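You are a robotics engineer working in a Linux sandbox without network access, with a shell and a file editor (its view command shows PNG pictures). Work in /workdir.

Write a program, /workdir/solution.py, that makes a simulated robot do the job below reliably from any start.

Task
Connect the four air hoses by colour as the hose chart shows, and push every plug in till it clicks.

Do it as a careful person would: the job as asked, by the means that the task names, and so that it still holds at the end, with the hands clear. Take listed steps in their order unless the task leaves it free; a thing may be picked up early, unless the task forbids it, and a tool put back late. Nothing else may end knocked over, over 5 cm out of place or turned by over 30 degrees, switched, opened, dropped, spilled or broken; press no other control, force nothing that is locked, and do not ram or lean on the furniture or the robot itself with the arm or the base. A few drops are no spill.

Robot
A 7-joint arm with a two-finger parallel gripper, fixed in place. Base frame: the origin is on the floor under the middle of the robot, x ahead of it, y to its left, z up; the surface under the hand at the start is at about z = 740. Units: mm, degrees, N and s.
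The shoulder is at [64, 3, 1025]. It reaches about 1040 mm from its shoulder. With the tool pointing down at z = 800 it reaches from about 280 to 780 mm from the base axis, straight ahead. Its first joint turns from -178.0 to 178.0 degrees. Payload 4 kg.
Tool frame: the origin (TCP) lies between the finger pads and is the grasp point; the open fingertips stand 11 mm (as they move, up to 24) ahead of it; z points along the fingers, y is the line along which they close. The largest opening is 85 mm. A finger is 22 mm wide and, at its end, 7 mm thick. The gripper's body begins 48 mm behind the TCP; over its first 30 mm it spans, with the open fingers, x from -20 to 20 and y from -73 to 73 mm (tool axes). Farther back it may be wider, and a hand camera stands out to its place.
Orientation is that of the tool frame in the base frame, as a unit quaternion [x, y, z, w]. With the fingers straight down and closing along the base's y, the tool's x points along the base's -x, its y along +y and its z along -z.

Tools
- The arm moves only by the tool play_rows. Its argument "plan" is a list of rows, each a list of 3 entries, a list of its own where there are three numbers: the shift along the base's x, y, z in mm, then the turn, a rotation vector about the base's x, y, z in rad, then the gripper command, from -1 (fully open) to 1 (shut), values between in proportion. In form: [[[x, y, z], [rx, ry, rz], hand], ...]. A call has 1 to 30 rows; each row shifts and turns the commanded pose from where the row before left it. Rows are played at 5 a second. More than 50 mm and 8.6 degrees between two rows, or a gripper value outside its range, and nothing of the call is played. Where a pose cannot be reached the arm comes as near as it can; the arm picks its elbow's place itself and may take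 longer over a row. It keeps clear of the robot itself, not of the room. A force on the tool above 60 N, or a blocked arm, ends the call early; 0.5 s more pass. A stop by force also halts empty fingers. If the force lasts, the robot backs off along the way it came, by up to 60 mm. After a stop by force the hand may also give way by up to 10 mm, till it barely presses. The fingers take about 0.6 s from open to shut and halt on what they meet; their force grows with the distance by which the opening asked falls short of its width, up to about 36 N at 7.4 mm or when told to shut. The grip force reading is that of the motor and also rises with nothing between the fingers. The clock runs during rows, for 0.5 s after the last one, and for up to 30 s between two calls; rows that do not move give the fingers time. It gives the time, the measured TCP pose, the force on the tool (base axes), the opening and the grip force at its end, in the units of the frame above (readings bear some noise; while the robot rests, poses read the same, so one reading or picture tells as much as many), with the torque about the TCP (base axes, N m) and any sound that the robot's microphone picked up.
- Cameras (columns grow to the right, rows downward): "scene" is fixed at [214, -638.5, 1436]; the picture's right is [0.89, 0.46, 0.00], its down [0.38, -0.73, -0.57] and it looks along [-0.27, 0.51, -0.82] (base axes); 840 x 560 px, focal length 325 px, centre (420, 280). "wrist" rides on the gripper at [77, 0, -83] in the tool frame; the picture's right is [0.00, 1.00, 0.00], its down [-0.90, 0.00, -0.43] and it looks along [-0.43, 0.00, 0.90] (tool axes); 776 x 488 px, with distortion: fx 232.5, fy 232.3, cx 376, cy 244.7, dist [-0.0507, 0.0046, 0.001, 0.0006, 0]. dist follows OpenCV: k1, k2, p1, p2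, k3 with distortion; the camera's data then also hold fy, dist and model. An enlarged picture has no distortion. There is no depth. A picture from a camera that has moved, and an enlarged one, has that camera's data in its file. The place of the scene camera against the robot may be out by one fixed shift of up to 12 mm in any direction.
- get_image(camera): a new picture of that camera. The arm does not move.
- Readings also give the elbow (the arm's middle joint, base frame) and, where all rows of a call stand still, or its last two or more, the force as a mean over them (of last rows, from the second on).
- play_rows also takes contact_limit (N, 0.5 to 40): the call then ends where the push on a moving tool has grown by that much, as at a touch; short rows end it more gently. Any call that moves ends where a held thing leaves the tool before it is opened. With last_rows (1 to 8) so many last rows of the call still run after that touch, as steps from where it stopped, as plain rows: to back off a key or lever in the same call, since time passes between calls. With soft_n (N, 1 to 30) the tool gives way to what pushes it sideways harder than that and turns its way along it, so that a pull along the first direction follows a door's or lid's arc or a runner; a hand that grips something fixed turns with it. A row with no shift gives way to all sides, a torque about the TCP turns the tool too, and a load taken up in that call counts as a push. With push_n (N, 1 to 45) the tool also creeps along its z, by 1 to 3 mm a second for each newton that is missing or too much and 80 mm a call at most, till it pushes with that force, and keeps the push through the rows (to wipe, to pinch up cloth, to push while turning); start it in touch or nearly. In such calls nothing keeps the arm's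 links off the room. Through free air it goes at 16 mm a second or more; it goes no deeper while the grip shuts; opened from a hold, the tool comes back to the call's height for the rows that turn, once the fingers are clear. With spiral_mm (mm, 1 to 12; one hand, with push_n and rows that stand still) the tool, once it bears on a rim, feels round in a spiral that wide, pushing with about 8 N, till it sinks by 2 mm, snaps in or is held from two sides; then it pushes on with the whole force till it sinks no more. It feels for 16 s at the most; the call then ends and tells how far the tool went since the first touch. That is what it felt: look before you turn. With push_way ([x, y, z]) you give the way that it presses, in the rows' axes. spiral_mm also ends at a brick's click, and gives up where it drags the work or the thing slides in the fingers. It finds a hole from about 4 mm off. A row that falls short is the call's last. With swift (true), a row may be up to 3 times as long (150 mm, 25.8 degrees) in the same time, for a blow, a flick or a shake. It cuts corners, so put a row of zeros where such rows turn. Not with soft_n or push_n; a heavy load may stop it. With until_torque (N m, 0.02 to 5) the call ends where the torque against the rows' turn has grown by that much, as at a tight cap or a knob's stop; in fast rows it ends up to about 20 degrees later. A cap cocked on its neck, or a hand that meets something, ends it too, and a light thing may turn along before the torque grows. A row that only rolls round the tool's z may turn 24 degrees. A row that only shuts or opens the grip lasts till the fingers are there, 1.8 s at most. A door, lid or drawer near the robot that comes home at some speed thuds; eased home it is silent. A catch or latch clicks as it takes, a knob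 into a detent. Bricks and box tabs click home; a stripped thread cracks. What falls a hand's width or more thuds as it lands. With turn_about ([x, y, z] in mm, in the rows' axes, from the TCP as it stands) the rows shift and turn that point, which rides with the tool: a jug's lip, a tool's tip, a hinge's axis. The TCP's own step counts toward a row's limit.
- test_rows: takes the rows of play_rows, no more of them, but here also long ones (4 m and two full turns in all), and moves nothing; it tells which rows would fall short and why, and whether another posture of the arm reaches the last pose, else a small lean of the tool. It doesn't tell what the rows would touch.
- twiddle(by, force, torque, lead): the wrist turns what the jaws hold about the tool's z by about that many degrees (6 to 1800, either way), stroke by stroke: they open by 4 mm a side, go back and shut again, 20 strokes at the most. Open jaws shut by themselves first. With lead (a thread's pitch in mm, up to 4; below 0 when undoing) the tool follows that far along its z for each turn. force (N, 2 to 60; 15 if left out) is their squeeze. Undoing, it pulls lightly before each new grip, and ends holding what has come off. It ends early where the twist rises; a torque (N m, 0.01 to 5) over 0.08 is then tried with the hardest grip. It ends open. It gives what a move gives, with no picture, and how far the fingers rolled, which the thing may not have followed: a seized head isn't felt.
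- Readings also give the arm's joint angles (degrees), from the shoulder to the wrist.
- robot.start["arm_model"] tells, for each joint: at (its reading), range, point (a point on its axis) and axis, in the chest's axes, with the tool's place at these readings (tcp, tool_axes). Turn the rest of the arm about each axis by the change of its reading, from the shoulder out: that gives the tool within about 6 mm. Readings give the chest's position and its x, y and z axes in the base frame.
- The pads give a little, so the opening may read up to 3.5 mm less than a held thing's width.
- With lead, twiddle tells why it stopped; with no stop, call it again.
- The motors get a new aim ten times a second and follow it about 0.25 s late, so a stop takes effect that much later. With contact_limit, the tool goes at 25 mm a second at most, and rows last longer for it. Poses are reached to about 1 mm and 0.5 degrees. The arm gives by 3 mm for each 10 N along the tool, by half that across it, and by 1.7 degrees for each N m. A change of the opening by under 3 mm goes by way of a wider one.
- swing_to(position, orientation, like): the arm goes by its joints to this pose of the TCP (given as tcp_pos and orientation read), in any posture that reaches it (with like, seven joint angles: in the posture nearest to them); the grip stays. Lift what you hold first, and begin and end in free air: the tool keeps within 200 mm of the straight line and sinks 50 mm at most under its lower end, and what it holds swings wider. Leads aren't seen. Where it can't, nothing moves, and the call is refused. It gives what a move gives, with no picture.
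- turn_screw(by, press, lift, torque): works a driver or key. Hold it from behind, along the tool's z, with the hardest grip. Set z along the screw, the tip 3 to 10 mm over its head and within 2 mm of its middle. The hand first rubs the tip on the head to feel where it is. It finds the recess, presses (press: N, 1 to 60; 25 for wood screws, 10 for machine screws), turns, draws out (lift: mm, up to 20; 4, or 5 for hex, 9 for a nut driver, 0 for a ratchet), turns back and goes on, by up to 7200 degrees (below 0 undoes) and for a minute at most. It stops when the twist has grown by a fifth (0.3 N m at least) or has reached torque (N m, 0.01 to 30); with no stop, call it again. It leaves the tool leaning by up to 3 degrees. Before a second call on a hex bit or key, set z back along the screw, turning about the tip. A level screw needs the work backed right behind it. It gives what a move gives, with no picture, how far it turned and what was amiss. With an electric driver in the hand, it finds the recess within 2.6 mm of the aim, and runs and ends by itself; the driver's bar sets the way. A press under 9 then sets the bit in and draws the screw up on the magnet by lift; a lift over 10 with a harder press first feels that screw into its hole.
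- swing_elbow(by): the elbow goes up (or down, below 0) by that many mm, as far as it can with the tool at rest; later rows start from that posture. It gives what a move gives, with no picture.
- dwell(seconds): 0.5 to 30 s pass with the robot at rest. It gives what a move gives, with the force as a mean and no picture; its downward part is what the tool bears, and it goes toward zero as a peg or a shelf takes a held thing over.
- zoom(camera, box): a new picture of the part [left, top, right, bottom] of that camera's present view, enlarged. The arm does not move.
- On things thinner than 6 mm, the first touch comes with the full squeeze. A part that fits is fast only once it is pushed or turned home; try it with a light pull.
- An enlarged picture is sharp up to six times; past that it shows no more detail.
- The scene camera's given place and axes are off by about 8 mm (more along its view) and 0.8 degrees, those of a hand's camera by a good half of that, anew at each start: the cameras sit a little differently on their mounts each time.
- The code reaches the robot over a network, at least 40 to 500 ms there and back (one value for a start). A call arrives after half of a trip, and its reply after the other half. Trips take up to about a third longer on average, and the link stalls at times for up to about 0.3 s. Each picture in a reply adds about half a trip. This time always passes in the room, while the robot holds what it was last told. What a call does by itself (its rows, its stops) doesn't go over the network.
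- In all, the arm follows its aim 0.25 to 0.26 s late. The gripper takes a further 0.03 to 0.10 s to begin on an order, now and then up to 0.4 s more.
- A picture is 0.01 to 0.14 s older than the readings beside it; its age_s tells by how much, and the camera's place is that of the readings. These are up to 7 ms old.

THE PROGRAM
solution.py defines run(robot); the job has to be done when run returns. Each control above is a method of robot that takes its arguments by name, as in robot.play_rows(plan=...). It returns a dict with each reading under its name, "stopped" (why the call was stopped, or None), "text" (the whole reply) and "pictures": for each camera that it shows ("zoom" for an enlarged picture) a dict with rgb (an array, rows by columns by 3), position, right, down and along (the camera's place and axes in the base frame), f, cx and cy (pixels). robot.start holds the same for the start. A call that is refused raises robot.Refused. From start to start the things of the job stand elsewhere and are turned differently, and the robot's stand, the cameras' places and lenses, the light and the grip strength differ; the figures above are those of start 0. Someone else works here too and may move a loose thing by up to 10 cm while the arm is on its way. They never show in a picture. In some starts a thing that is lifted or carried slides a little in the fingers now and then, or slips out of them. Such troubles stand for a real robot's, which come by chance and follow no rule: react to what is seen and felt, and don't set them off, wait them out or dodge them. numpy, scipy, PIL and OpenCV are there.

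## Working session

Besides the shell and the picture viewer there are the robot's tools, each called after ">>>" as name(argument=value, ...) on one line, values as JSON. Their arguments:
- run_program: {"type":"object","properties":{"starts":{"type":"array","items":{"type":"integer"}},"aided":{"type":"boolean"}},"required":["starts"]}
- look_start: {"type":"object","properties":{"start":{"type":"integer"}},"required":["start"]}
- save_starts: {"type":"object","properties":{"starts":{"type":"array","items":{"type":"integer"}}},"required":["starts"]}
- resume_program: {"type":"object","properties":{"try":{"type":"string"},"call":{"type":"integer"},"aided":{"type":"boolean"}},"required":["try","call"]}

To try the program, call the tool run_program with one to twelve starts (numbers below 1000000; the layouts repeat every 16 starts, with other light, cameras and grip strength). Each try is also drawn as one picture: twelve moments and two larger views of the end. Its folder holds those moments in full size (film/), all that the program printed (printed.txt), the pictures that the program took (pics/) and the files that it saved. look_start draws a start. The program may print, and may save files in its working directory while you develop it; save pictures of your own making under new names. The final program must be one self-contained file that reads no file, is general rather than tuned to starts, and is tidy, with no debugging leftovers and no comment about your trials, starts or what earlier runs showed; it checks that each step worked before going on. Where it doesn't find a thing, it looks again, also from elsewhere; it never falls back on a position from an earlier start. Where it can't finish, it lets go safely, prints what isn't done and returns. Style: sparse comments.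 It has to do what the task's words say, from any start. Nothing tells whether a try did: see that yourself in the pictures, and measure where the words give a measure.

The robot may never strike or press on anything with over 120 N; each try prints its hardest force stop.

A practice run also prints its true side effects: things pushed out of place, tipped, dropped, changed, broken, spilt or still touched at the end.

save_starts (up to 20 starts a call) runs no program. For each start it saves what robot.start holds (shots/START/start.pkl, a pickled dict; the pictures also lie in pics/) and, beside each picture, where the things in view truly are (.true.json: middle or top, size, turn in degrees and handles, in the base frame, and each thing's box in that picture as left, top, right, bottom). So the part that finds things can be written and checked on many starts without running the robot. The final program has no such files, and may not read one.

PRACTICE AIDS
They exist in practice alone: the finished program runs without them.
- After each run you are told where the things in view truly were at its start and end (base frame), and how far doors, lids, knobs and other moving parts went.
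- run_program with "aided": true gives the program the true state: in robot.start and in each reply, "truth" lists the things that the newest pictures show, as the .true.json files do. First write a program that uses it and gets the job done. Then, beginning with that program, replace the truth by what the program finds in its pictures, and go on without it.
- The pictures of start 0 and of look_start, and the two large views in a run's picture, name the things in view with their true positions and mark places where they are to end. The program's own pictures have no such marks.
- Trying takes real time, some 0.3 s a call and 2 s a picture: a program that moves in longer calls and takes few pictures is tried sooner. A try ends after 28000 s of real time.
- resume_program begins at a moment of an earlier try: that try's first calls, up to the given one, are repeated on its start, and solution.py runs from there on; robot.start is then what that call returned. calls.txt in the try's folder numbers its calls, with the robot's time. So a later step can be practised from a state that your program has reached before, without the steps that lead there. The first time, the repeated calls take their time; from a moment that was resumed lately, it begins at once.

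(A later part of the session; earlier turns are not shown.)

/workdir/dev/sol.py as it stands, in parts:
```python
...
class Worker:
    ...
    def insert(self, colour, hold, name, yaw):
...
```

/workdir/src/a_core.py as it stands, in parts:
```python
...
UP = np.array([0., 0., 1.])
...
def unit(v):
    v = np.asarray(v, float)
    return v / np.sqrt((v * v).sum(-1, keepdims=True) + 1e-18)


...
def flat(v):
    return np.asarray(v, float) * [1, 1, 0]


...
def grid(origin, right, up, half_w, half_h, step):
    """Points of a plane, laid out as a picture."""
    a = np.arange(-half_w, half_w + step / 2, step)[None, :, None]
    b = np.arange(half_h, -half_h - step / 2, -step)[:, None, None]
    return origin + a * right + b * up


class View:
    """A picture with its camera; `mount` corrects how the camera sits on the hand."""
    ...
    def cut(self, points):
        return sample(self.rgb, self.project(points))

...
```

```bash
cd /workdir && cat src/d_sight.py && cat dev/debug.py dev/brief.sh dev/build.py
```

```text
def tint_map(rgb, colour, table):
    """Like colourness; black also takes in its grey glare, judged against the `table` pixels."""
    if colour != "black" or table.sum() < 50:
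        return colourness(rgb, colour)
    ground, light = np.median(rgb[table], 0) + 8, rgb.astype(np.float32) + 8
    bluer = light[..., 2] / light[..., 0] * ground[0] / ground[2]
    glare = colourness(rgb, colour, 0.75 * ground.max()) * ramp(bluer, 1.06, 1.15)
    return np.maximum(colourness(rgb, colour, 0.47 * ground.max()), glare).astype(np.float32)


def plug_spots(view, colour, world, hide_blocks):
    """Rough plugs of this colour that the view shows, as if they lay on the table."""
    points = grid(flat(world.middle) + UP * (world.table + 8), world.right, world.back, 700, 420, 1.5)
    shown = view.sees(points, world.chart_boxes[:1] + world.boxes * hide_blocks)
    tint = tint_map(view.cut(points), colour, shown & (dist(points, world.middle) < 330))
    tint = np.where(shown, tint, np.float32(0.25 if colour == "black" else 0))
    x, y = np.meshgrid(np.arange(-15, 16) * 1.5, np.arange(15, -16, -1) * 1.5)
    angles, scores = np.arange(0, 180, 15.), []
    for a in np.radians(angles):
        s, t = abs(x * np.cos(a) + y * np.sin(a)), abs(y * np.cos(a) - x * np.sin(a))
        inside = (s < 11) & (t < 6.5)
        around = ((s < 12) & (t > 10) & (t < 15)) | ((s > 15) & (s < 21) & (t < 9))
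        kernel = inside / inside.sum() - 1.2 * around / around.sum()
        scores.append(cv2.filter2D(tint, -1, kernel.astype(np.float32)))
    score, angle = np.max(scores, 0), angles[np.argmax(scores, 0)]
    spots = []
    for r, c in zip(*peaks(score, 11, 0.33)):
        if all(dist(points[r, c], s.centre) > 12 for s in spots):
            spots.append(Plug(points[r, c], turn(UP, angle[r, c]) @ world.right, 0., score[r, c]))
    return spots


class Patch:
    """The part of a view round a plug, made ready for matching a model to it."""

    STEP, HALF = 0.25, 55.

    def __init__(self, view, centre, colour, held=False):
        self.eye, self.range = view.pos, dist(centre, view.pos)
        self.axes = frame(centre - view.pos, view.axes[:, 0])
        points = grid(centre, self.axes[:, 0], -self.axes[:, 1], self.HALF, self.HALF, self.STEP)
        rgb = view.cut(points)
        shown = rgb.any(2) if held else view.sees(points)
        self.shown = cv2.erode(shown.astype(np.float32), np.ones((7, 7)))
        self.tint = cv2.GaussianBlur(tint_map(rgb, colour, self.shown > 0), (0, 0), 0.8 / self.STEP)
        self.edges = []
        for blur in (1.1, 0.4):
            t = edge_tensor(rgb, blur / self.STEP)
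            crest = cv2.dilate(t[..., 2], np.ones((int(3 * blur / self.STEP) | 1,) * 2))
            self.edges.append(t[..., :2] / (crest + (0.05 * self.STEP / blur) ** 2)[..., None])

    def locate(self, points):
        c = (points - self.eye) @ self.axes
        return (c[..., :2] * self.range / c[..., 2:] + self.HALF) / self.STEP

    def tint_match(self, centre, axis):
        side = unit(np.cross(axis, self.eye - centre))
        marks = np.array([(s, t, 1 / 9) for s in (-9, 0, 9) for t in (-5.5, 0, 5.5)]
                         + [(s, t, -1 / 10) for s in (-8, 0, 8) for t in (-11, 11)]
                         + [(s, t, -1 / 10) for s in (-18, 18) for t in (-6.5, 6.5)]
                         + [(s, 0, w) for s, w in ((-28, 0.15), (-33, 0.1), (30, -0.15), (35, -0.1))])
        uv = self.locate(centre[:, None] + marks[:, :1] * axis[:, None] + marks[:, 1:2] * side[:, None])
        shown = sample(self.shown, uv)
        return (sample(self.tint, uv) * shown + 0.4 * (1 - shown) * (marks[:, 2] > 0)) @ marks[:, 2]

    def edge_match(self, centre, axis, roll, free, level):
        sight = unit(self.eye - centre)[:, None]
        centre, axis = centre[:, None], axis[:, None]
        level_side = unit(np.cross(axis, free))
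        a = np.radians(roll[:, None] + 60 * np.arange(6))[..., None]
        corner = np.cos(a) * level_side + np.sin(a) * np.cross(level_side, axis)
        following = np.roll(corner, -1, 1)
        front = np.sum((corner + following) * sight, -1) > 0
        towards = np.sum(axis * sight, -1)
        side = unit(np.cross(axis, sight))
        marks = []
        for s in (-9, -3, 3, 9):
            other = np.roll(front, 1, 1)
            marks.append((centre + s * axis + HEX_CORNER * corner, axis, (front ^ other) + 0.35 * (front & other)))
        for end in (-1, 1):
            other = end * towards > 0
            marks.append((centre + end * HEX_HALF * axis + HEX_CORNER * (corner + following) / 2,
                          following - corner, (front ^ other) + 0.7 * (front & other)))
        slant = np.sqrt(1 - towards ** 2) / np.maximum(abs(towards), 0.01)
        for tip, radius in ((NOSE_END, NOSE_RADIUS), (FERRULE_END, FERRULE_RADIUS)):
            nearer, stem = tip * towards > 0, abs(tip) - HEX_HALF
            for s, t in itertools.product((2, 6), (-1, 1)):
                marks.append((centre + (tip - s * np.sign(tip)) * axis + t * radius * side, axis,
                              0.7 * (nearer | ((stem - s) * slant > HEX_FLAT))))
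            rim = np.cross(side, axis) * (radius * np.sign(-tip * towards))[..., None]
            marks.append((centre + tip * axis + rim, side, nearer | (stem * slant + radius > HEX_FLAT)))
        points = np.concatenate([m[0] for m in marks], 1)
        ways = np.concatenate([np.broadcast_to(m[1], m[0].shape) for m in marks], 1)
        weight = np.concatenate([np.broadcast_to(m[2], m[0].shape[:2]) for m in marks], 1)
        uv = self.locate(points)
        d = unit(self.locate(points + 0.1 * ways) - uv)
        t, shown = sample(self.edges[level], uv), sample(self.shown, uv)
        value = t[..., 0] * (d[..., 1] ** 2 - d[..., 0] ** 2) - 2 * t[..., 1] * d[..., 0] * d[..., 1]
        return np.sum((value * shown + 0.25 * (1 - shown)) * weight, 1) / weight.sum(1)


def climb(worth, spread, rounds, rng):
    """Search round zero for the highest worth, narrowing the spread round by round."""
    mean, cover = np.zeros(len(spread)), np.diag(np.square(spread))
    best, top = mean, -np.inf
    for _ in range(rounds):
        x = np.vstack([best, rng.multivariate_normal(mean, cover, 260)])
        value = worth(x)
        elite = x[np.argsort(-value)[:26]]
        best, top = elite[0], value.max()
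        mean, cover = elite.mean(0), 0.75 * np.cov(elite.T) + 0.25 * cover
    return best, top


def match_plug(patches, guess, spread, trust=0.):
    """Match the plug's model to the patches.

    `spread` is how far it may be off: along and across its axis, along the first line of sight
    (mm), in heading and in slope (degrees). With `trust`, staying near the guess counts too.
    """
    rng, ray = np.random.default_rng(0), unit(patches[0].eye - guess.centre)
    side = unit(np.cross(guess.free, guess.axis))
    scale = np.maximum(spread, 0.01)

    def moved(x):
        centre = guess.centre + x[:, :3] @ np.array([guess.axis, side, ray])
        axis = unit(guess.axis + np.radians(x[:, 3:5]) @ np.array([side, np.cross(guess.axis, side)]))
        return centre, axis, guess.roll + x[:, 5]

    def worth(x, level, share):
        centre, axis, roll = moved(x)
        match = [p.edge_match(centre, axis, roll, guess.free, level) + share * p.tint_match(centre, axis) for p in patches]
        return (np.mean(match, 0) / (1 + share) + 0.012 * np.cos(np.radians(6 * x[:, 5]))
                - trust * np.log1p((x[:, :5] / scale) ** 2).sum(1))

    best = climb(lambda x: worth(x, 0, 1), [*spread, 25], 9, rng)[0]
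    x = best + np.array([[0, t, 0, 0, 0, roll] for t in np.linspace(-1, 1, 21) * spread[1] for roll in range(-30, 30, 5)])
    best = x[worth(x, 1, 0.3).argmax()]
    more, score = climb(lambda x: worth(best + x, 1, 0.3), [*np.minimum(spread, [0.5, 0.4, 1.5, 2, 4]), 6], 8, rng)
    return Plug(*(v[0] for v in moved((best + more)[None])), score, guess.free)


def fit_plug(views, spot, colour, world):
    """The plug at a spot, lying on the table or, if the views show so, raised above it."""
    patches = [Patch(view, spot.centre, colour) for view in views]
    ray = patches[0].eye - spot.centre
    ray /= ray[2]
    low = spot.centre + ray * (world.table + HEX_FLAT - spot.centre[2])
    ends = [Plug(low, sign * unit(flat(spot.axis))) for sign in (1, -1)]
    lying = max((match_plug(patches, end, (3, 3, 0, 12, 0)) for end in ends), key=lambda p: p.score)
    if len(views) == 1:
        return lying
    guesses = [lying._replace(centre=lying.centre + 2 * ray)]
    if lying.score < SURE:
        centres = low + np.arange(4, 150, 1.5)[:, None] * ray
        shown = [sample(tint_map(v.rgb, colour, v.unhidden() > 0), v.project(centres[:, None] + np.linspace(
            -7, 7, 5)[:, None] * spot.axis)).mean(1) for v in views[1:]]
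        centre = centres[ndimage.gaussian_filter1d(np.mean(shown, 0), 2).argmax()]
        patches = [Patch(view, centre, colour) for view in views]
        guesses = [Plug(centre, unit(end.axis + slope * UP)) for end in ends for slope in (0, -0.7, 0.7)]
    raised = max((match_plug(patches, guess, (2, 2, 4, 8, 14)) for guess in guesses), key=lambda p: p.score)
    higher = raised.centre[2] > world.table + HEX_FLAT + 4
    return raised if higher and raised.score > lying.score + 0.03 else lying


def hose_mask(view, colour):
    """The pixels that show a hose of this colour."""
    disc = cv2.getStructuringElement(cv2.MORPH_ELLIPSE, (15, 15))
    if colour == "black":
        light = view.rgb.max(2).astype(np.float32) + 8
        tinted = np.max([excess(view.rgb, c) for c in COLOURS[:3]], 0) > 0.17
        return (light < 0.66 * cv2.morphologyEx(light, cv2.MORPH_CLOSE, disc)) & ~tinted & (light < 125)
    more = cv2.GaussianBlur(excess(view.rgb, colour), (0, 0), 0.6)
    return (more > 0.1) & (cv2.morphologyEx(more, cv2.MORPH_TOPHAT, disc) > 0.11)


def trace_hose(views, colour, world):
    """Points in space at which the views agree on a hose of this colour."""
    masks = [hose_mask(view, colour) for view in views]
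    clear = [view.unhidden(world.chart_boxes[:1]) for view in views]
    apart = [cv2.distanceTransform((~mask).astype(np.uint8), cv2.DIST_L2, 3) for mask in masks]
    heights, found = world.table + np.arange(2, 330, 2.), [np.zeros((0, 3))]
    for i, view in enumerate(views):
        inside = cv2.distanceTransform((masks[i] & (clear[i] > 0)).astype(np.uint8), cv2.DIST_L2, 3)
        rows, cols = np.nonzero((inside > 0) & (inside >= cv2.dilate(inside, np.ones((3, 3))) - 0.4))
        rays = view.rays(np.column_stack([cols, rows]))
        rays = rays[rays[:, 2] < -0.3][::1 + len(rows) // 5000]
        if not len(rays):
            continue
        points = view.pos + rays[:, None] * ((heights - view.pos[2]) / rays[:, 2:])[..., None]
        misfit, witnesses = np.zeros(points.shape[:2]), 0
        for j in set(range(len(views))) - {i}:
            uv = views[j].project(points)
            shown = (sample(clear[j], uv) > 0) & (views[j].depth(points) > 60)
            misfit += np.where(shown, np.minimum(sample(apart[j], uv), 6), 1.4)
            witnesses = witnesses + shown
        misfit += 9 * (witnesses == 0) + (heights > world.table + 8) * 0.7 + (heights - world.table) / 900
        points = points[np.arange(len(points)), misfit.argmin(1)]
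        sure = np.take_along_axis(witnesses, misfit.argmin(1)[:, None], 1)[:, 0] > 1
        found.append(points[(misfit.min(1) < 2.6) & (sure | (points[:, 2] < world.table + 8))])
    points = np.vstack(found)
    points = points[dist(flat(points), flat(world.middle)) < 650]
    solid = world.gap(np.column_stack([points, np.zeros(len(points))]), table=False)
    points = points[solid > (9 if colour == "black" else 0)]
    if not len(points):
        return points
    tree = cKDTree(points)
    _, part = connected_components(tree.sparse_distance_matrix(tree, 10), directed=False)
    parts = [points[part == k] for k in np.flatnonzero(np.bincount(part) >= 8)]
    parts = [p for p in parts if p[:, 2].min() < world.table + 125]
    if colour == "black":
        parts = [p for p in parts if p[:, 2].min() < world.table + 12 or np.ptp(p, axis=0).max() > 45]
    return np.vstack([points[:0]] + parts)


def held_plug(view, pose, hold, width, colour):
    """The plug as it shows between the fingers."""
    axes = pose.R @ hold.R
    guess = Plug(pose.p + pose.R @ hold.p, axes[:, 2], 0. if width > 15 else 30., 0., axes[:, 0])
    patch = Patch(view, guess.centre, colour, held=True)
    return match_plug([patch], guess, (2.5, 0.5, 2.5, 0, 0), 0.008)


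import pickle, time, os
np.set_printoptions(precision=2, suppress=True, linewidth=220)
_log = None
VERBOSE = False
_t0 = time.time()
_n = [0]
def note(*a):
    global _log
    if _log is None:
        import sys
        _log = sys.stdout if os.environ.get('OFFLINE') else open('log.txt', 'w')
    print('[%d]' % _n[0], *[round(float(x), 2) if isinstance(x, (float, np.floating)) else x for x in a], file=_log, flush=True)
def trace(control, args, r):
    _n[0] += 1
    with open('trace.txt', 'a') as f:
        a = {k: (len(v) if k == 'plan' else v) for k, v in args.items() if k not in ('position', 'orientation', 'like')}
        ex = {k[:20]: str(v)[:70] for k, v in r.items() if k not in ('stopped', 'text', 'time_s', 'tcp_pos', 'orientation', 'contact_force', 'wrist_torque', 'width', 'gripper_force', 'joint angles', 'elbow', "joints allow a turn about the tool's z of", 'chest position', 'chest axes', 'truth', 'pictures', 'taken')}
        print(_n[0], '%.0f' % (time.time() - _t0), control, a, r.get('time_s'), r.get('tcp_pos'), r.get('contact_force'), r.get('width'), np.round(r.get('joint angles', [])).astype(int), ex, file=f)
    if r.get('truth') and r.get('pictures'):
        pickle.dump(r['truth'], open('truth%03d.pkl' % _n[0], 'wb'))
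    if 'pop' in str(r.get('heard', '')) or 'thud' in str(r.get('heard', '')): note('HEARD', r['heard'])
def keep(name, obj):
    pickle.dump(obj, open('%s_%03d.pkl' % (name, _n[0]), 'wb'))
def snapshot(worker):
    m = worker.mover
    def plain(o): return {k: v for k, v in vars(o).items() if k not in ('mover', 'world', 'planner', 'robot', 'arm', 'hoses', 'start', 'lens', 'state')}
    keep('snap', dict(worker=plain(worker), world=plain(worker.world), mover=plain(m), failed=worker.planner.failed, state={k: v for k, v in m.state.items() if k != 'pictures'}))
    if not os.path.exists('start.pkl'): pickle.dump(m.start, open('start.pkl', 'wb'))
class _Shim:
    def __init__(self, robot, start): self._r, self.start = robot, start
    def __getattr__(self, k): return getattr(self._r, k)
def restore(robot, path):
    d = pickle.load(open(path, 'rb'))
    w = Worker(_Shim(robot, pickle.load(open(os.path.dirname(path) + '/start.pkl', 'rb'))))
    vars(w).update(d['worker']); vars(w.world).update(d['world']); vars(w.mover).update(d['mover']); w.mover.state = d['state']; w.planner.failed = d['failed']
    w.world.mind_hoses()
    _n[0] = int(path[-7:-4])
    return w
#!/bin/bash
for d in "$@"; do echo "== $d"; grep -v -E "labels|chart|hover|touch|carried True|\] down .*None|\] width 1[3-6]" $d/log.txt | sed -e "s/{'red.*//" -e 's/stopped in row [0-9]*: //' -e 's/; the commanded pose is now the measured one//' -e 's/it sank and bears again, or is held from two sides/SANK/' -e 's/  */ /g' | cut -c1-200; done
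import sys,glob,re
# build.py final | dev [extra files]
mode=sys.argv[1]
src=''.join(open(f).read() for f in sorted(glob.glob('/workdir/src/*.py')))
if mode=='final':
    src=''.join(l for l in src.splitlines(True) if not l.rstrip().endswith('# dbg'))
    src=re.sub(r'except Trouble as trouble:\n(\s+)(continue|pass)',r'except Trouble:\n\1\2',src)
    open('/workdir/solution.py','w').write(src)
else:
    src+=open('/workdir/dev/debug.py').read()
    open('/workdir/dev/sol.py','w').write(src)
    for f in sys.argv[2:]: src+='\n\n'+open(f).read()
    open('/workdir/solution.py','w').write(src)
compile(src,'solution.py','exec')
```

```bash
cd /workdir && dev/brief.sh runs/013_start3 | cut -c1-220
```

```text
== runs/013_start3
[33] calibration [ 2.41 -1.65 0.3 ] [-0. -0.15 -0.4 ] z 796.64 err [0.14 0.36 1.66] [7 7 7 7 2 3 2 3] 2.13
[45] inspect red [([524.9, -316.8, 747.1], [-138.0, 0.0], 0.73), ([494.9, -283.2, 747.1], [-138.0, 0.0], 0.75)] 
[45] PLAN red A cost 2.5 lean 55 flip 1.0 open 28 yaw -4.46 [ 494.9 -283.23 747.15] [ 402.82 -350. 843.74]
[52] near [ 0. -0.04 0.09] 0.31 0.68
[63] pushed [0.08 1.04 1.29] [0.1, -0.4, -0.5] ['snap'] SANK 15.7
[78] inspect red [([513.3, -324.9, 747.1], [-73.0, 0.0], 0.73), ([429.2, -296.7, 872.6], [66.0, 30.0], 0.26)] 
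[78] PLAN red 2 cost 5.24 lean 55 flip 1.0 open 28 yaw -14.46 [ 513.26 -324.95 747.15] [ 446.66 -527.98 843.74]
[84] near [-0. -0.02 0.15] 0.19 0.71
[97] pushed [ 0.63 -0.83 1.2 ] [0.3, 0.5, 0.0] ['snap'] SANK 15.7
[112] inspect green [([125.1, -642.5, 747.1], [18.0, 0.0], 0.7), ([139.3, -685.2, 747.1], [18.0, -0.0], 0.69)] 
[112] PLAN green D cost 4.91 lean 35 flip -1.0 open 28 yaw 155.54 [ 125.12 -642.46 747.15] [ 260.98 -504.89 839.83]
[117] near [-0. 0.01 2.36] 0.1 0.71
[128] pushed [1.87 0.47 0.32] [-0.6, 0.8, 0.3] ['snap'] SANK 15.7
[144] inspect green [([157.6, -679.6, 747.1], [-75.0, 0.0], 0.68), ([222.6, -457.8, 747.1], [-136.0, 0.0], 0.31)] 
[144] PLAN green 3 cost 7.25 lean 35 flip 1.0 open 28 yaw -24.46 [ 157.64 -679.55 747.15] [ 399.9 -568.73 839.83]
[148] near [-0. -0.45 0.03] 0.34 0.76
[162] pushed [1.09 0.28 0.98] [0.4, -0.1, -0.5] ['snap'] SANK 15.9
[177] inspect blue [([595.6, -355.3, 747.1], [-154.0, 0.0], 0.68), ([615.5, -395.7, 747.1], [-154.0, 0.0], 0.67)] 
[177] direct 9.65 shift 4.11
[177] PLAN blue None cost 4.11 lean 0 flip 1.0 open 28 yaw 15.54 [ 595.61 -355.3 747.15] [ 541.87 -286.6 775.15]
[183] near [ 0. 0.18 -1.26] 0.05 0.74
[206] inspect blue [([535.9, -289.2, 747.1], [-136.0, 0.0], 0.63), ([608.8, -398.2, 747.1], [-111.0, 0.0], 0.68)] 
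[206] PLAN blue 1 cost 6.87 lean 45 flip 1.0 open 28 yaw -84.46 [ 608.78 -398.22 747.15] [ 489.36 -465.21 847.96]
[213] near [ 0. 0.13 -0.35] 0.07 0.8
[217] carried False 0.2 the held thing left the tool [0.4, -0.3, 0.4]
[219] TROUBLE the plug slipped in the fingers
[232] inspect blue [([532.8, -291.3, 747.1], [-154.0, -0.0], 0.7), ([632.8, -416.5, 747.1], [-114.0, 0.0], 0.71)] 
[232] PLAN blue C cost 8.11 lean 35 flip -1.0 open 28 yaw -154.46 [ 532.81 -291.29 747.15] [ 291.78 -450.83 839.83]
[237] near [ 0. -0.43 2.41] 0.03 0.71
[259] TROUBLE swing_to was refused: it found no way there; nothing moved
[271] inspect blue [([542.2, -349.6, 747.1], [-102.0, 0.0], 0.63), ([534.2, -298.5, 747.1], [-167.0, 0.0], 0.57)] 
[271] PLAN blue C cost 8.09 lean 22 flip -1.0 open 28 yaw 155.54 [ 542.16 -349.62 747.15] [ 304.09 -462.63 836.65]
[278] near [ 0. -0.11 2.24] 0.21 0.73
[292] pushed [1.22 1.15 3.41] [-0.2, 1.1, 1.0] ['snap'] SANK 15.0
[304] inspect blue [([450.7, -320.8, 759.7], [-17.0, -42.0], 0.65)] 
[304] direct None shift None
[304] TROUBLE the blue plug cannot be reached
[316] inspect blue [([450.7, -320.9, 760.5], [-17.0, -45.0], 0.63), ([282.9, -442.4, 860.8], [42.0, 45.0], 0.19)] 
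[316] direct None shift None
[316] TROUBLE the blue plug cannot be reached
[328] inspect black [([188.3, -549.3, 747.1], [11.0, 0.0], 0.61), ([179.6, -505.0, 747.1], [11.0, 0.0], 0.57)] 
[328] PLAN black 4 cost 6.23 lean 45 flip -1.0 open 28 yaw -94.46 [ 188.32 -549.32 747.15] [ 364.1 -589.86 841.95]
[334] near [ 0. 0.05 -2.91] 1.04 0.42
[337] TROUBLE the black plug is no longer where it was
[349] inspect black [([179.8, -505.2, 747.1], [11.0, -0.0], 0.59), ([188.6, -549.4, 747.1], [11.0, 0.0], 0.58)] 
[349] direct 8.76 shift 3.51
[349] PLAN black None cost 3.51 lean 50 flip 1.0 open 28 yaw 135.54 [ 188.55 -549.35 747.15] [ 131.26 -537.43 775. ]
[355] near [0. 0.5 0.2] 0.39 0.59
[360] carried False 16.4 the force on the tool changed by as much as was asked; the commanded pose now lies on the row's line, as far along as the tool got [-0.5, 0.0, 0.1]
[361] carried False 16.4 the force on the tool changed by as much as was asked; the commanded pose now lies on the row's line, as far along as the tool got [0.2, -0.1, -0.5]
[362] carried False 16.4 the force on the tool changed by as much as was asked; the commanded pose now lies on the row's line, as far along as the tool got [0.7, -0.2, 0.2]
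[366] TROUBLE the plug was held up on its way
[383] inspect black [([179.6, -505.3, 747.1], [12.0, -0.0], 0.52), ([188.7, -549.2, 747.1], [12.0, 0.0], 0.54), ([97.9, -432.5, 747.1], [-135.0, 0.0], 0.27)] 
[383] PLAN black 4 cost 7.0 lean 45 flip -1.0 open 28 yaw -94.46 [ 179.55 -505.33 747.15] [ 364.1 -589.86 841.95]
[389] near [ 0. -0.12 -4.69] 1.19 0.38
[392] TROUBLE the black plug is no longer where it was
[404] inspect black [([179.8, -505.0, 747.1], [12.0, -0.0], 0.52), ([188.7, -549.3, 747.1], [12.0, 0.0], 0.54)] 
[404] direct 11.4 shift 8.39
[404] PLAN black None cost 8.39 lean 30 flip -1.0 open 28 yaw 135.54 [ 188.65 -549.35 747.15] [ 129.52 -537.43 777.43]
[408] near [-0. 0.08 -1.49] 1.15 0.42
[410] TROUBLE the black plug is no longer where it was
[422] inspect black [([179.9, -505.2, 747.1], [11.0, 0.0], 0.55), ([188.5, -549.5, 747.1], [12.0, 0.0], 0.55)] 
[422] PLAN black B cost 7.59 lean 55 flip 1.0 open 28 yaw 35.54 [ 179.89 -505.2 747.15] [ 370.15 -397.98 843.77]
[428] near [-0. 0.55 -0.41] 0.94 0.48
[442] pushed [-1.81 -0.16 -0.08] [-0.6, -1.0, -0.8] ['snap'] SANK 13.8
[453] inspect black [([195.1, -519.3, 747.1], [-116.0, 0.0], 0.56)] 
[453] direct None shift None
[453] TROUBLE the black plug cannot be reached
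```

```bash
cd /workdir && dev/brief.sh runs/013_start1 | cut -c1-220
```

```text
== runs/013_start1
[32] calibration [9.58 1.28 3.93] [-0.24 -0.17 -0.07] z 796.6 err [0.14 0.29 0.57] [4 8 9 7 2 6 5 2] 2.22
[44] inspect red [([496.8, -312.9, 747.1], [-109.0, 0.0], 0.68), ([463.3, -303.4, 747.1], [-103.0, 0.0], 0.68)] 
[44] PLAN red A cost 2.85 lean 55 flip 1.0 open 28 yaw 24.6 [ 496.83 -312.93 747.11] [ 374.59 -389.95 843.71]
[51] near [ 0. -0.39 0.64] 0.57 0.67
[63] pushed [ 0.71 -1.18 1.07] [0.6, 0.2, -0.4] ['snap'] SANK 16.0
[75] inspect red [([428.1, -320.7, 747.1], [-15.0, 0.0], 0.73)] 
[75] direct None shift 3.42
[75] PLAN red None cost 3.42 lean -25 flip 1.0 open 28 yaw 164.6 [ 428.12 -320.73 747.11] [ 580.7 -244.71 777.51]
[79] near [-0. 0.45 -0.48] 0.53 0.76
[100] inspect red [([571.8, -250.9, 747.1], [9.0, 0.0], 0.63)] 
[100] PLAN red 2 cost 5.8 lean 55 flip 1.0 open 28 yaw 174.6 [ 571.77 -250.9 747.11] [ 440.48 -543.31 843.73]
[105] near [0. 1.68 0.75] 0.12 0.6
[118] pushed [0.72 0.35 1.73] [-0.3, -0.2, -0.2] ['snap'] SANK 13.9
[132] inspect green [([247.2, -605.2, 747.1], [80.0, 0.0], 0.67), ([291.5, -613.1, 747.1], [80.0, 0.0], 0.69)] 
[132] PLAN green D cost 5.45 lean 10 flip -1.0 open 28 yaw -45.4 [ 247.17 -605.22 747.11] [ 188.86 -548.42 833.39]
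[136] near [-0. -0.14 1.1 ] 0.23 0.72
[150] pushed [0.62 0.92 0.59] [-0.4, 0.6, -0.1] [] SANK 16.0
[151] pushed more [1.02 0.92 1.09] [-2.8, 5.1, 18.6] []
[157] pushed [0.72 1.22 1.29] [0.5, 0.1, -0.4] [] SANK 16.0
[158] pushed more [1.02 1.12 1.79] [-2.6, 4.7, 19.3] ['snap']
[174] inspect green [([299.4, -610.3, 747.1], [51.0, 0.0], 0.69), ([211.0, -577.8, 846.1], [-82.0, 23.0], 0.2)] 
[174] direct None shift None
[174] TROUBLE the green plug cannot be reached
[186] inspect green [([299.6, -610.2, 747.1], [51.0, 0.0], 0.68), ([177.4, -564.3, 747.1], [86.0, -0.0], 0.19)] 
[186] direct None shift None
[186] TROUBLE the green plug cannot be reached
[198] inspect green [([299.3, -610.3, 747.1], [51.0, -0.0], 0.71), ([180.7, -552.4, 747.1], [86.0, 0.0], 0.23)] 
[198] direct None shift None
[198] TROUBLE the green plug cannot be reached
[210] inspect green [([299.5, -610.3, 747.1], [51.0, 0.0], 0.69), ([182.4, -541.5, 747.1], [-55.0, 0.0], 0.28)] 
[210] direct None shift None
[210] TROUBLE the green plug cannot be reached
[222] inspect green [([299.6, -610.4, 747.1], [51.0, 0.0], 0.67), ([177.5, -563.2, 747.1], [86.0, 0.0], 0.19)] 
[222] direct None shift None
[222] TROUBLE the green plug cannot be reached
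[233] inspect blue [([431.5, -375.9, 747.1], [-151.0, 0.0], 0.59)] 
[233] direct 15.31 shift 12.79
[233] PLAN blue None cost 12.79 lean 30 flip -1.0 open 28 yaw -15.4 [ 431.55 -375.9 747.11] [ 417.46 -270.56 777.4 ]
[238] near [ 0. -1. 0.3] 0.22 0.67
[257] inspect blue [([403.5, -278.9, 747.1], [-157.0, -0.0], 0.7)] 
[257] PLAN blue C cost 5.63 lean 55 flip 1.0 open 28 yaw -95.4 [ 403.48 -278.95 747.11] [ 239.58 -492.69 843.73]
[264] near [-0. 0.07 -0.83] 1.02 0.59
[277] pushed [ 2.33 -0.39 1.72] [-1.0, 0.0, -0.1] ['snap'] SANK 14.9
[294] inspect blue [([448.1, -429.9, 747.1], [-76.0, 0.0], 0.45), ([319.2, -338.0, 747.1], [-9.0, 0.0], 0.19)] 
[306] inspect blue [([447.9, -430.2, 747.1], [-75.0, 0.0], 0.48), ([295.6, -451.3, 839.4], [59.0, -20.0], 0.17)] 
[320] inspect blue [([448.5, -430.5, 747.1], [-78.0, 0.0], 0.42), ([359.5, -339.6, 795.5], [152.0, 6.0], 0.26)] 
[334] inspect blue [([448.6, -430.0, 747.1], [-78.0, 0.0], 0.41), ([359.8, -340.0, 796.4], [152.0, 6.0], 0.26)] 
[350] inspect blue [([448.8, -431.1, 747.1], [-78.0, 0.0], 0.42), ([289.3, -466.5, 843.1], [51.0, -21.0], 0.18)] 
[364] inspect blue [([448.2, -430.3, 747.1], [-78.0, 0.0], 0.43), ([357.8, -340.3, 798.8], [149.0, -31.0], 0.32)] 
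[382] inspect blue [([449.1, -431.2, 747.1], [-78.0, 0.0], 0.49), ([287.0, -364.3, 801.5], [54.0, 17.0], 0.26), ([283.2, -350.5, 747.1], [-19.0, 0.0], 0.15), ([254.2, -408.9, 747.1], [-83.0, 0.0], 0.2
[394] inspect blue [([448.3, -430.6, 751.4], [-76.0, -15.0], 0.68), ([425.0, -376.8, 747.1], [-44.0, 0.0], 0.17)] 
[394] direct 13.59 shift 13.05
[394] PLAN blue 1 cost 13.59 lean 45 flip 1.0 open 28 yaw 174.6 [ 448.34 -430.63 751.37] [ 484.06 -499.28 841.92]
[400] near [-0. 0.64 -0.28] 0.34 0.46
[406] carried False 16.1 the force on the tool changed by as much as was asked; the commanded pose now lies on the row's line, as far along as the tool got [-1.5, 1.0, -3.2]
[412] TROUBLE the plug was held up on its way
[424] inspect blue [([450.5, -432.5, 754.0], [-65.0, -23.0], 0.69), ([290.2, -456.1, 847.0], [60.0, -9.0], 0.16)] 
[424] direct 10.82 shift 11.47
[424] PLAN blue 1 cost 10.82 lean 45 flip -1.0 open 28 yaw 174.6 [ 450.47 -432.54 753.96] [ 484.06 -499.28 841.92]
[430] near [ 0. -0.81 5.99] 0.41 0.52
[436] carried False 15.4 the force on the tool changed by as much as was asked; the commanded pose now lies on the row's line, as far along as the tool got [-1.9, 2.2, -1.1]
[442] TROUBLE the plug was held up on its way
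[451] inspect blue [([454.9, -428.7, 756.5], [-68.0, -32.0], 0.68)] 
[451] direct 15.94 shift 13.96
[451] PLAN blue None cost 13.96 lean 30 flip 1.0 open 28 yaw 44.6 [ 454.86 -428.69 756.52] [ 547.74 -409.99 777.4 ]
[457] near [ 0. -0.43 -0.68] 0.02 0.66
[463] carried False 14.2 the force on the tool changed by as much as was asked; the commanded pose now lies on the row's line, as far along as the tool got [-0.8, 0.2, -2.5]
[464] carried False 14.2 the force on the tool changed by as much as was asked; the commanded pose now lies on the row's line, as far along as the tool got [-0.9, 0.6, -2.0]
[465] carried False 14.2 the force on the tool changed by as much as was asked; the commanded pose now lies on the row's line, as far along as the tool got [-2.2, -0.5, -2.5]
[470] TROUBLE the plug was held up on its way
[471] HEARD pop
[484] inspect blue [([439.3, -458.5, 747.1], [32.0, 0.0], 0.55), ([306.8, -431.4, 747.1], [-52.0, 0.0], 0.16)] 
[484] direct None shift None
[484] TROUBLE the blue plug cannot be reached
[496] inspect black [([183.2, -644.8, 747.1], [15.0, 0.0], 0.64), ([-81.4, -519.2, 747.1], [-31.0, 0.0], 0.23)] 
[496] direct 8.21 shift 5.52
[496] PLAN black None cost 5.52 lean 0 flip -1.0 open 28 yaw 134.6 [ 183.25 -644.85 747.11] [ 110.42 -576.6 775.11]
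[501] near [ 0. -0.67 0.9 ] 0.01 0.59
[522] inspect black [([114.0, -578.0, 747.1], [12.0, 0.0], 0.62), ([197.5, -685.2, 747.1], [-5.0, 0.0], 0.58)] 
[522] PLAN black 4 cost 6.58 lean 35 flip -1.0 open 28 yaw -155.4 [ 197.54 -685.21 747.11] [ 350.21 -620.83 845.79]
[526] near [-0. 1.63 0.25] 0.07 0.65
[539] pushed [ 3.43 -1.45 -2.36] [0.1, 0.1, 1.0] [] SANK 14.0
[540] pushed more [ 3.72 -1.23 -1.06] [-0.1, 6.0, 19.9] []
[547] pushed [ 1.81 -0.64 -1.86] [0.3, 0.1, 0.6] [] SANK 14.0
[548] pushed more [ 1.43 -0.82 2.64] [-1.6, 5.3, 17.1] ['snap']
[563] inspect black [([122.7, -565.7, 747.1], [113.0, 0.0], 0.51), ([-100.7, -515.1, 747.1], [173.0, 0.0], 0.29)] 
[563] direct 19.87 shift 15.5
[563] PLAN black None cost 15.5 lean 0 flip -1.0 open 28 yaw -15.4 [ 122.66 -565.72 747.11] [ 47.72 -711.39 775.11]
[568] near [ 0. -0.12 0.69] 0.92 0.48
[570] down [ 0.32 -0.06 10.49] the force on the tool changed by as much as was asked; the commanded pose now lies on the row's line, as far along as the tool got
[572] TROUBLE the fingers met something beside the plug
[584] inspect black [([121.2, -565.5, 747.1], [111.0, 0.0], 0.55), ([302.3, -526.8, 904.0], [12.0, -46.0], 0.26)] 
[584] direct 21.67 shift 15.55
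[584] PLAN black None cost 15.55 lean 0 flip 1.0 open 28 yaw -15.4 [ 121.23 -565.49 747.11] [ 47.72 -711.39 775.11]
[590] near [-0. 0.68 -0.76] 0.37 0.49
[592] down [0.26 0.45 6.09] the force on the tool changed by as much as was asked; the commanded pose now lies on the row's line, as far along as the tool got
[594] TROUBLE the fingers met something beside the plug
[603] inspect black [([119.3, -566.3, 747.1], [115.0, 0.0], 0.53)] 
[603] direct 18.5 shift 18.13
[603] PLAN black B cost 18.5 lean 22 flip -1.0 open 28 yaw -55.4 [ 119.25 -566.3 747.11] [ 318.19 -413.4 836.6 ]
[608] near [-0. -2.34 -0.78] 3.14 0.43
[610] TROUBLE the black plug is no longer where it was
[622] inspect black [([119.0, -566.0, 747.1], [115.0, 0.0], 0.52), ([121.9, -408.9, 747.1], [-134.0, 0.0], 0.34)] 
[622] direct 22.69 shift 20.52
[622] PLAN black None cost 20.52 lean 0 flip -1.0 open 28 yaw -15.4 [ 119.02 -566.02 747.11] [ 47.72 -711.39 775.11]
[628] near [-0. -2.64 -1.66] 3.54 0.38
[630] TROUBLE the black plug is no longer where it was
```

```bash
cd /workdir && ls runs/013_start1 | head -50; ls runs/013_start1/film; cat dev/t3.py; cat dev/tile.py
```

```text
calls.txt
film
film.png
final_636.pkl
hover_061.pkl
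hover_116.pkl
hover_148.pkl
hover_155.pkl
hover_275.pkl
hover_537.pkl
hover_545.pkl
inspect_044.pkl
inspect_075.pkl
inspect_100.pkl
inspect_132.pkl
inspect_174.pkl
inspect_186.pkl
inspect_198.pkl
inspect_210.pkl
inspect_222.pkl
inspect_233.pkl
inspect_257.pkl
inspect_294.pkl
inspect_306.pkl
inspect_320.pkl
inspect_334.pkl
inspect_350.pkl
inspect_364.pkl
inspect_382.pkl
inspect_394.pkl
inspect_424.pkl
inspect_451.pkl
inspect_484.pkl
inspect_496.pkl
inspect_522.pkl
inspect_563.pkl
inspect_584.pkl
inspect_603.pkl
inspect_622.pkl
log.txt
near_051.pkl
near_079.pkl
near_105.pkl
near_136.pkl
near_238.pkl
near_264.pkl
near_400.pkl
near_430.pkl
near_457.pkl
near_501.pkl
00_0s.png
01_47s.png
02_106s.png
03_159s.png
04_247s.png
05_352s.png
06_509s.png
07_724s.png
08_1025s.png
09_1229s.png
10_1442s.png
11_1631s.png
import os,sys,glob,pickle,time
os.environ['OFFLINE']='1'
sys.path.insert(0,'/workdir/dev')
import sol
from sol import *
def load_world(d):
    w=pickle.load(open(glob.glob(d+'/world_*.pkl')[0],'rb'))
    W=World(np.array([64,3,1025.]));W.set_ports(w['ports'],w['back']);W.set_chart(w['chart'])
    return W,w['mount']
if __name__=='__main__':
  for d in sys.argv[1:]:
    W,mount=load_world(d)
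    for f in sorted(glob.glob(d+'/side_*.pkl')):
        o,P=pickle.load(open(f,'rb'))
        V={k:View(p,h,mount) for k,(p,h) in o.items()}
        for c in P:
            t=time.time();sp=plug_spots(V['wide'],c,W,c=='black');t=time.time()-t
            print(d[-8:],c,'spots',[(round(float(s.score),2),round(float(dist(P[c],s.centre).min()),1)) for s in sp[:6]],'%.1fs'%t)
            for s in sp[:4]:
                if dist(P[c],s.centre).min()>10: continue
                t=time.time()
                p0=Patch(V[c+'0'],s.centre,c);p1=Patch(V[c+'1'],s.centre,c)
                sol.VERBOSE=False
                a=fit_plug([p0],s._replace(centre=s.centre-UP*0.7))
                a2=fit_plug([p0],a._replace(axis=-a.axis),1,either_way=False)
                b=fit_plug([p0,p1],a,1.,4.,3.,False)
                T=P[c][dist(P[c],s.centre).argmin()]
                print('   one',a.centre+a.axis-T,'%.1f r%.0f s%.2f/%.2f'%(bearing(a.axis),a.roll%60,a.score,a2.score),' two',b.centre+b.axis-T,'%.1f p%.1f r%.0f s%.2f'%(bearing(b.axis),np.degrees(b.axis[2]),b.roll%60,b.score),'%.1fs'%(time.time()-t))
def draw(view,plugs,centre=None,half=35,step=0.2):
    c=plugs[0].centre if centre is None else centre
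    ax=frame(c-view.pos,view.axes[:,0]);rg=dist(c,view.pos)
    im=view.cut(grid(c,ax[:,0],-ax[:,1],half,half,step)).copy()
    def L(p):
        q=(p-view.pos)@ax;return tuple(((q[:2]*rg/q[2]+half)/step).round().astype(int).tolist())
    for p,col in zip(plugs,[(255,255,0),(255,0,255),(0,255,255)]):
        s=unit(np.cross(p.axis,p.free));u=np.cross(s,p.axis)
        C=[np.cos(np.radians(p.roll+60*k))*s+np.sin(np.radians(p.roll+60*k))*u for k in range(7)]
        si=unit(view.pos-p.centre)
        for k in range(6):
            if (C[k]+C[k+1])@si>0:
                q=[p.centre+e*p.axis*12+8.08*C[j] for e,j in ((-1,k),(1,k),(1,k+1),(-1,k+1))]
                cv2.polylines(im,[np.array([L(x) for x in q])],True,col,1)
        cv2.circle(im,L(p.centre+24*p.axis),3,col,-1)
    return im
COL={'red':(255,0,0),'green':(0,200,0),'blue':(0,80,255),'black':(255,0,255)}
def load_inspect(f):
    W,mount=load_world(os.path.dirname(f));d=pickle.load(open(f,'rb'))
    W.seated=d['seated']
    return W,d,[View(p,h,mount) for p,h in d['views']],[(Plug(*s),[View(p,h,mount) for p,h in z]) for s,z in d['close']]
def show_cloud(W,views,traces,size=(776,488)):
    pts=grid(flat(W.middle)+UP*(W.table+8),W.right,W.back,465,292,1.2)
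    top=views[0].cut(pts)[:488,:776].copy()//2+100
    side=np.full((200,776,3),230,np.uint8);side[190]=0;side[190-int(57/1.2)]=160
    for c,P in traces.items():
        u=(P-W.middle)@W.right;v=(P-W.middle)@W.back;z=P[:,2]-W.table
        for a,b,h in zip(u,v,z):
            cv2.circle(top,(int((a+465)/1.2),int((292-b)/1.2)),1,COL[c],-1);cv2.circle(side,(int((a+465)/1.2),int(190-h/1.7)),1,COL[c],-1)
    return np.vstack([top,side])
class Dummy:
    class Refused(Exception): pass
def offline(f):
    d=os.path.dirname(f);r=Dummy();r.start=pickle.load(open(d+'/start.pkl','rb'))
    w=Worker(r);o=pickle.load(open(glob.glob(d+'/world_*.pkl')[0],'rb'))
    W=w.world;W.set_ports(o['ports'],o['back']);W.set_chart(o['chart']);w.links=o['links'];w.mover.mount=o['mount']
    _,i,views,close=load_inspect(f);W.seated=i['seated']
    W.traces={c:trace_hose(views,c,W) for c in COLOURS}
    w.mover.state=dict(r.start);w.mover.state['joint angles']=i['joints'];w.mover.state['width']=28
    plugs=[fit_plug(z,s,i['colour'],W) for s,z in close]
    return w,i['colour'],[p for p in plugs if p.score>0.5]
import sys,cv2,numpy as np
# tile.py cols width files...
cols,w=int(sys.argv[1]),int(sys.argv[2]);ims=[]
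for f in sys.argv[3:]:
    im=cv2.imread(f);im=cv2.resize(im,(w,int(w*im.shape[0]/im.shape[1])),interpolation=cv2.INTER_AREA)
    cv2.putText(im,f.split('/')[-1][:-4],(4,16),0,0.55,(255,0,255),2);ims.append(im)
h=max(i.shape[0] for i in ims);ims=[np.pad(i,((0,h-i.shape[0]),(0,0),(0,0))) for i in ims]
while len(ims)%cols:ims.append(np.zeros_like(ims[0]))
cv2.imwrite('/workdir/dev/t.png',np.vstack([np.hstack(ims[i:i+cols]) for i in range(0,len(ims),cols)]))
```

View /workdir/runs/013_start1/film.png

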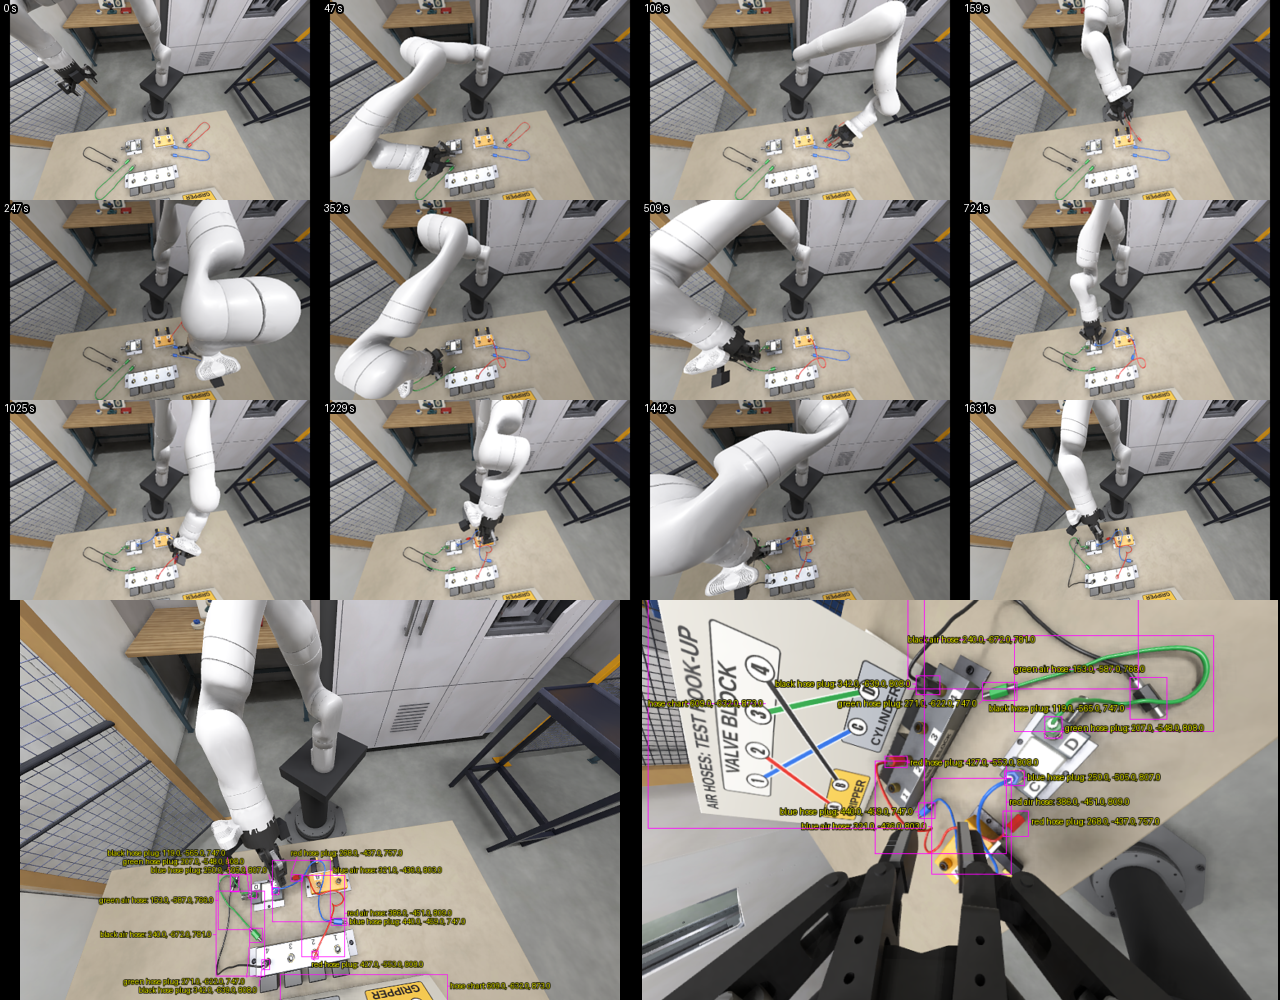

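```bash
cd /workdir && ls shots | tr '\n' ' '; ls shots/0 shots/0/pics; python3 -c "
import json
t=json.load(open('shots/0/pics/000_scene.true.json'))
print(json.dumps(t)[:3500])
"; ls dev
```

```text
0 1 10 11 12 13 14 15 2 3 4 5 6 7 8 9 shots/0:
pics
start.pkl

shots/0/pics:
000_scene.json
000_scene.png
000_scene.true.json
000_wrist.json
000_wrist.png
000_wrist.true.json
{"time_s": 0.0, "things": [{"name": "blue air hose", "centre": [580.0, -82.0, 743.0], "corners": [[590.0, -1.0, 742.0], [524.0, -165.0, 747.0], [566.0, -181.0, 747.0], [620.0, -9.0, 742.0]], "top_z": 747.0, "box": [649, 314, 701, 374]}, {"name": "blue hose plug", "centre": [516.0, -185.0, 747.0], "size": [14.0, 16.0, 46.0], "yaw": 56.0, "tilt": 90, "foot_top_z": [740.0, 754.0], "box": [636, 358, 651, 374]}, {"name": "blue hose plug", "centre": [558.0, -201.0, 747.0], "size": [14.0, 16.0, 46.0], "yaw": 77.0, "tilt": 90, "foot_top_z": [740.0, 754.0], "box": [657, 373, 671, 390]}, {"name": "red air hose", "centre": [586.0, -14.0, 744.0], "corners": [[496.0, -59.0, 747.0], [525.0, -93.0, 747.0], [661.0, 21.0, 744.0], [635.0, 48.0, 742.0]], "top_z": 747.0, "box": [642, 305, 719, 334]}, {"name": "red hose plug", "centre": [480.0, -72.0, 747.0], "size": [14.0, 16.0, 46.0], "yaw": 113.0, "tilt": 90, "foot_top_z": [740.0, 754.0], "box": [623, 314, 643, 322]}, {"name": "red hose plug", "centre": [509.0, -107.0, 747.0], "size": [14.0, 16.0, 46.0], "yaw": -156.0, "tilt": 90, "foot_top_z": [740.0, 754.0], "box": [634, 331, 654, 340]}, {"name": "green air hose", "centre": [99.0, -559.0, 743.0], "corners": [[86.0, -460.0, 747.0], [72.0, -636.0, 742.0], [108.0, -639.0, 742.0], [131.0, -465.0, 747.0]], "top_z": 747.0, "box": [352, 385, 425, 481]}, {"name": "green hose plug", "centre": [89.0, -439.0, 747.0], "size": [14.0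, 16.0, 46.0], "yaw": 92.0, "tilt": 90, "foot_top_z": [740.0, 754.0], "box": [405, 367, 420, 387]}, {"name": "green hose plug", "centre": [133.0, -444.0, 747.0], "size": [14.0, 16.0, 46.0], "yaw": 29.0, "tilt": 90, "foot_top_z": [740.0, 754.0], "box": [423, 379, 438, 399]}, {"name": "black air hose", "centre": [150.0, -646.0, 752.0], "corners": [[178.0, -551.0, 747.0], [106.0, -714.0, 771.0], [125.0, -723.0, 751.0], [207.0, -566.0, 747.0]], "top_z": 775.0, "box": [338, 451, 436, 541]}, {"name": "black hose plug", "centre": [185.0, -531.0, 747.0], "size": [14.0, 16.0, 46.0], "yaw": 160.0, "tilt": 90, "foot_top_z": [737.0, 757.0], "box": [424, 433, 444, 454]}, {"name": "black hose plug", "centre": [217.0, -548.0, 747.0], "size": [14.0, 16.0, 46.0], "yaw": 151.0, "tilt": 90, "foot_top_z": [737.0, 757.0], "box": [434, 451, 457, 471]}]}
base.py
brief.sh
build.py
d0.npy
d1.npy
d12.npy
d5.npy
debug.py
ex.py
geo.py
kin.py
m_scene0.png
m_scene1.png
m_scene2.png
m_scene3.png
m_wrist0.png
m_wrist1.png
m_wrist2.png
m_wrist3.png
mont.py
p0.png
p0.txt
p1.png
p12.png
p5.png
ports0.npy
ports1.npy
ports12.npy
ports5.npy
run_survey.py
sol.py
t.png
t1.py
t2.png
t2.py
t3.py
tile.py
```

```bash
cd /workdir && cat > dev/lay.py <<'E'
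import sys; sys.path.insert(0,'/workdir/dev')
from t3 import *
import json
ims=[]
for s in range(16):
    st=pickle.load(open(f'/workdir/shots/{s}/start.pkl','rb'))
    t=json.load(open(f'/workdir/shots/{s}/pics/000_scene.true.json'))['things']
    if s==0: print([(x['name'],x.get('centre'),x.get('yaw')) for x in t if 'hose' not in x['name'] or 'chart' in x['name']])
    v=View(st['pictures']['scene'])
    P=np.array([x['centre'] for x in t if 'plug' in x['name']])
    ch=[x for x in t if 'chart' in x['name']]
    try:
        ports=find_ports
    except: pass
    red=np.mean([x['centre'] for x in t if x['name'] in('red hose plug','blue hose plug')],0)
    gr=np.mean([x['centre'] for x in t if x['name'] in('green hose plug','black hose plug')],0)
    mid=(red+gr)/2;mid[2]=745
    back=unit(flat(np.array(ch[0]['centre'])-mid)) if ch else unit(flat(mid))
    right=np.cross(back,UP)
    im=v.cut(grid(mid,right,back,480,260,2.4)).copy()
    b=np.array([64,3,0])-mid
    cv2.putText(im,'%d base u%.0f v%.0f'%(s,b@right,b@back),(3,14),0,0.5,(255,0,255),1)
    ims.append(im[:216,:400])
cv2.imwrite('/workdir/dev/t.png',np.vstack([np.hstack(ims[i:i+4]) for i in range(0,16,4)])[...,::-1])
E
python3 dev/lay.py
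```

```text
[]
```

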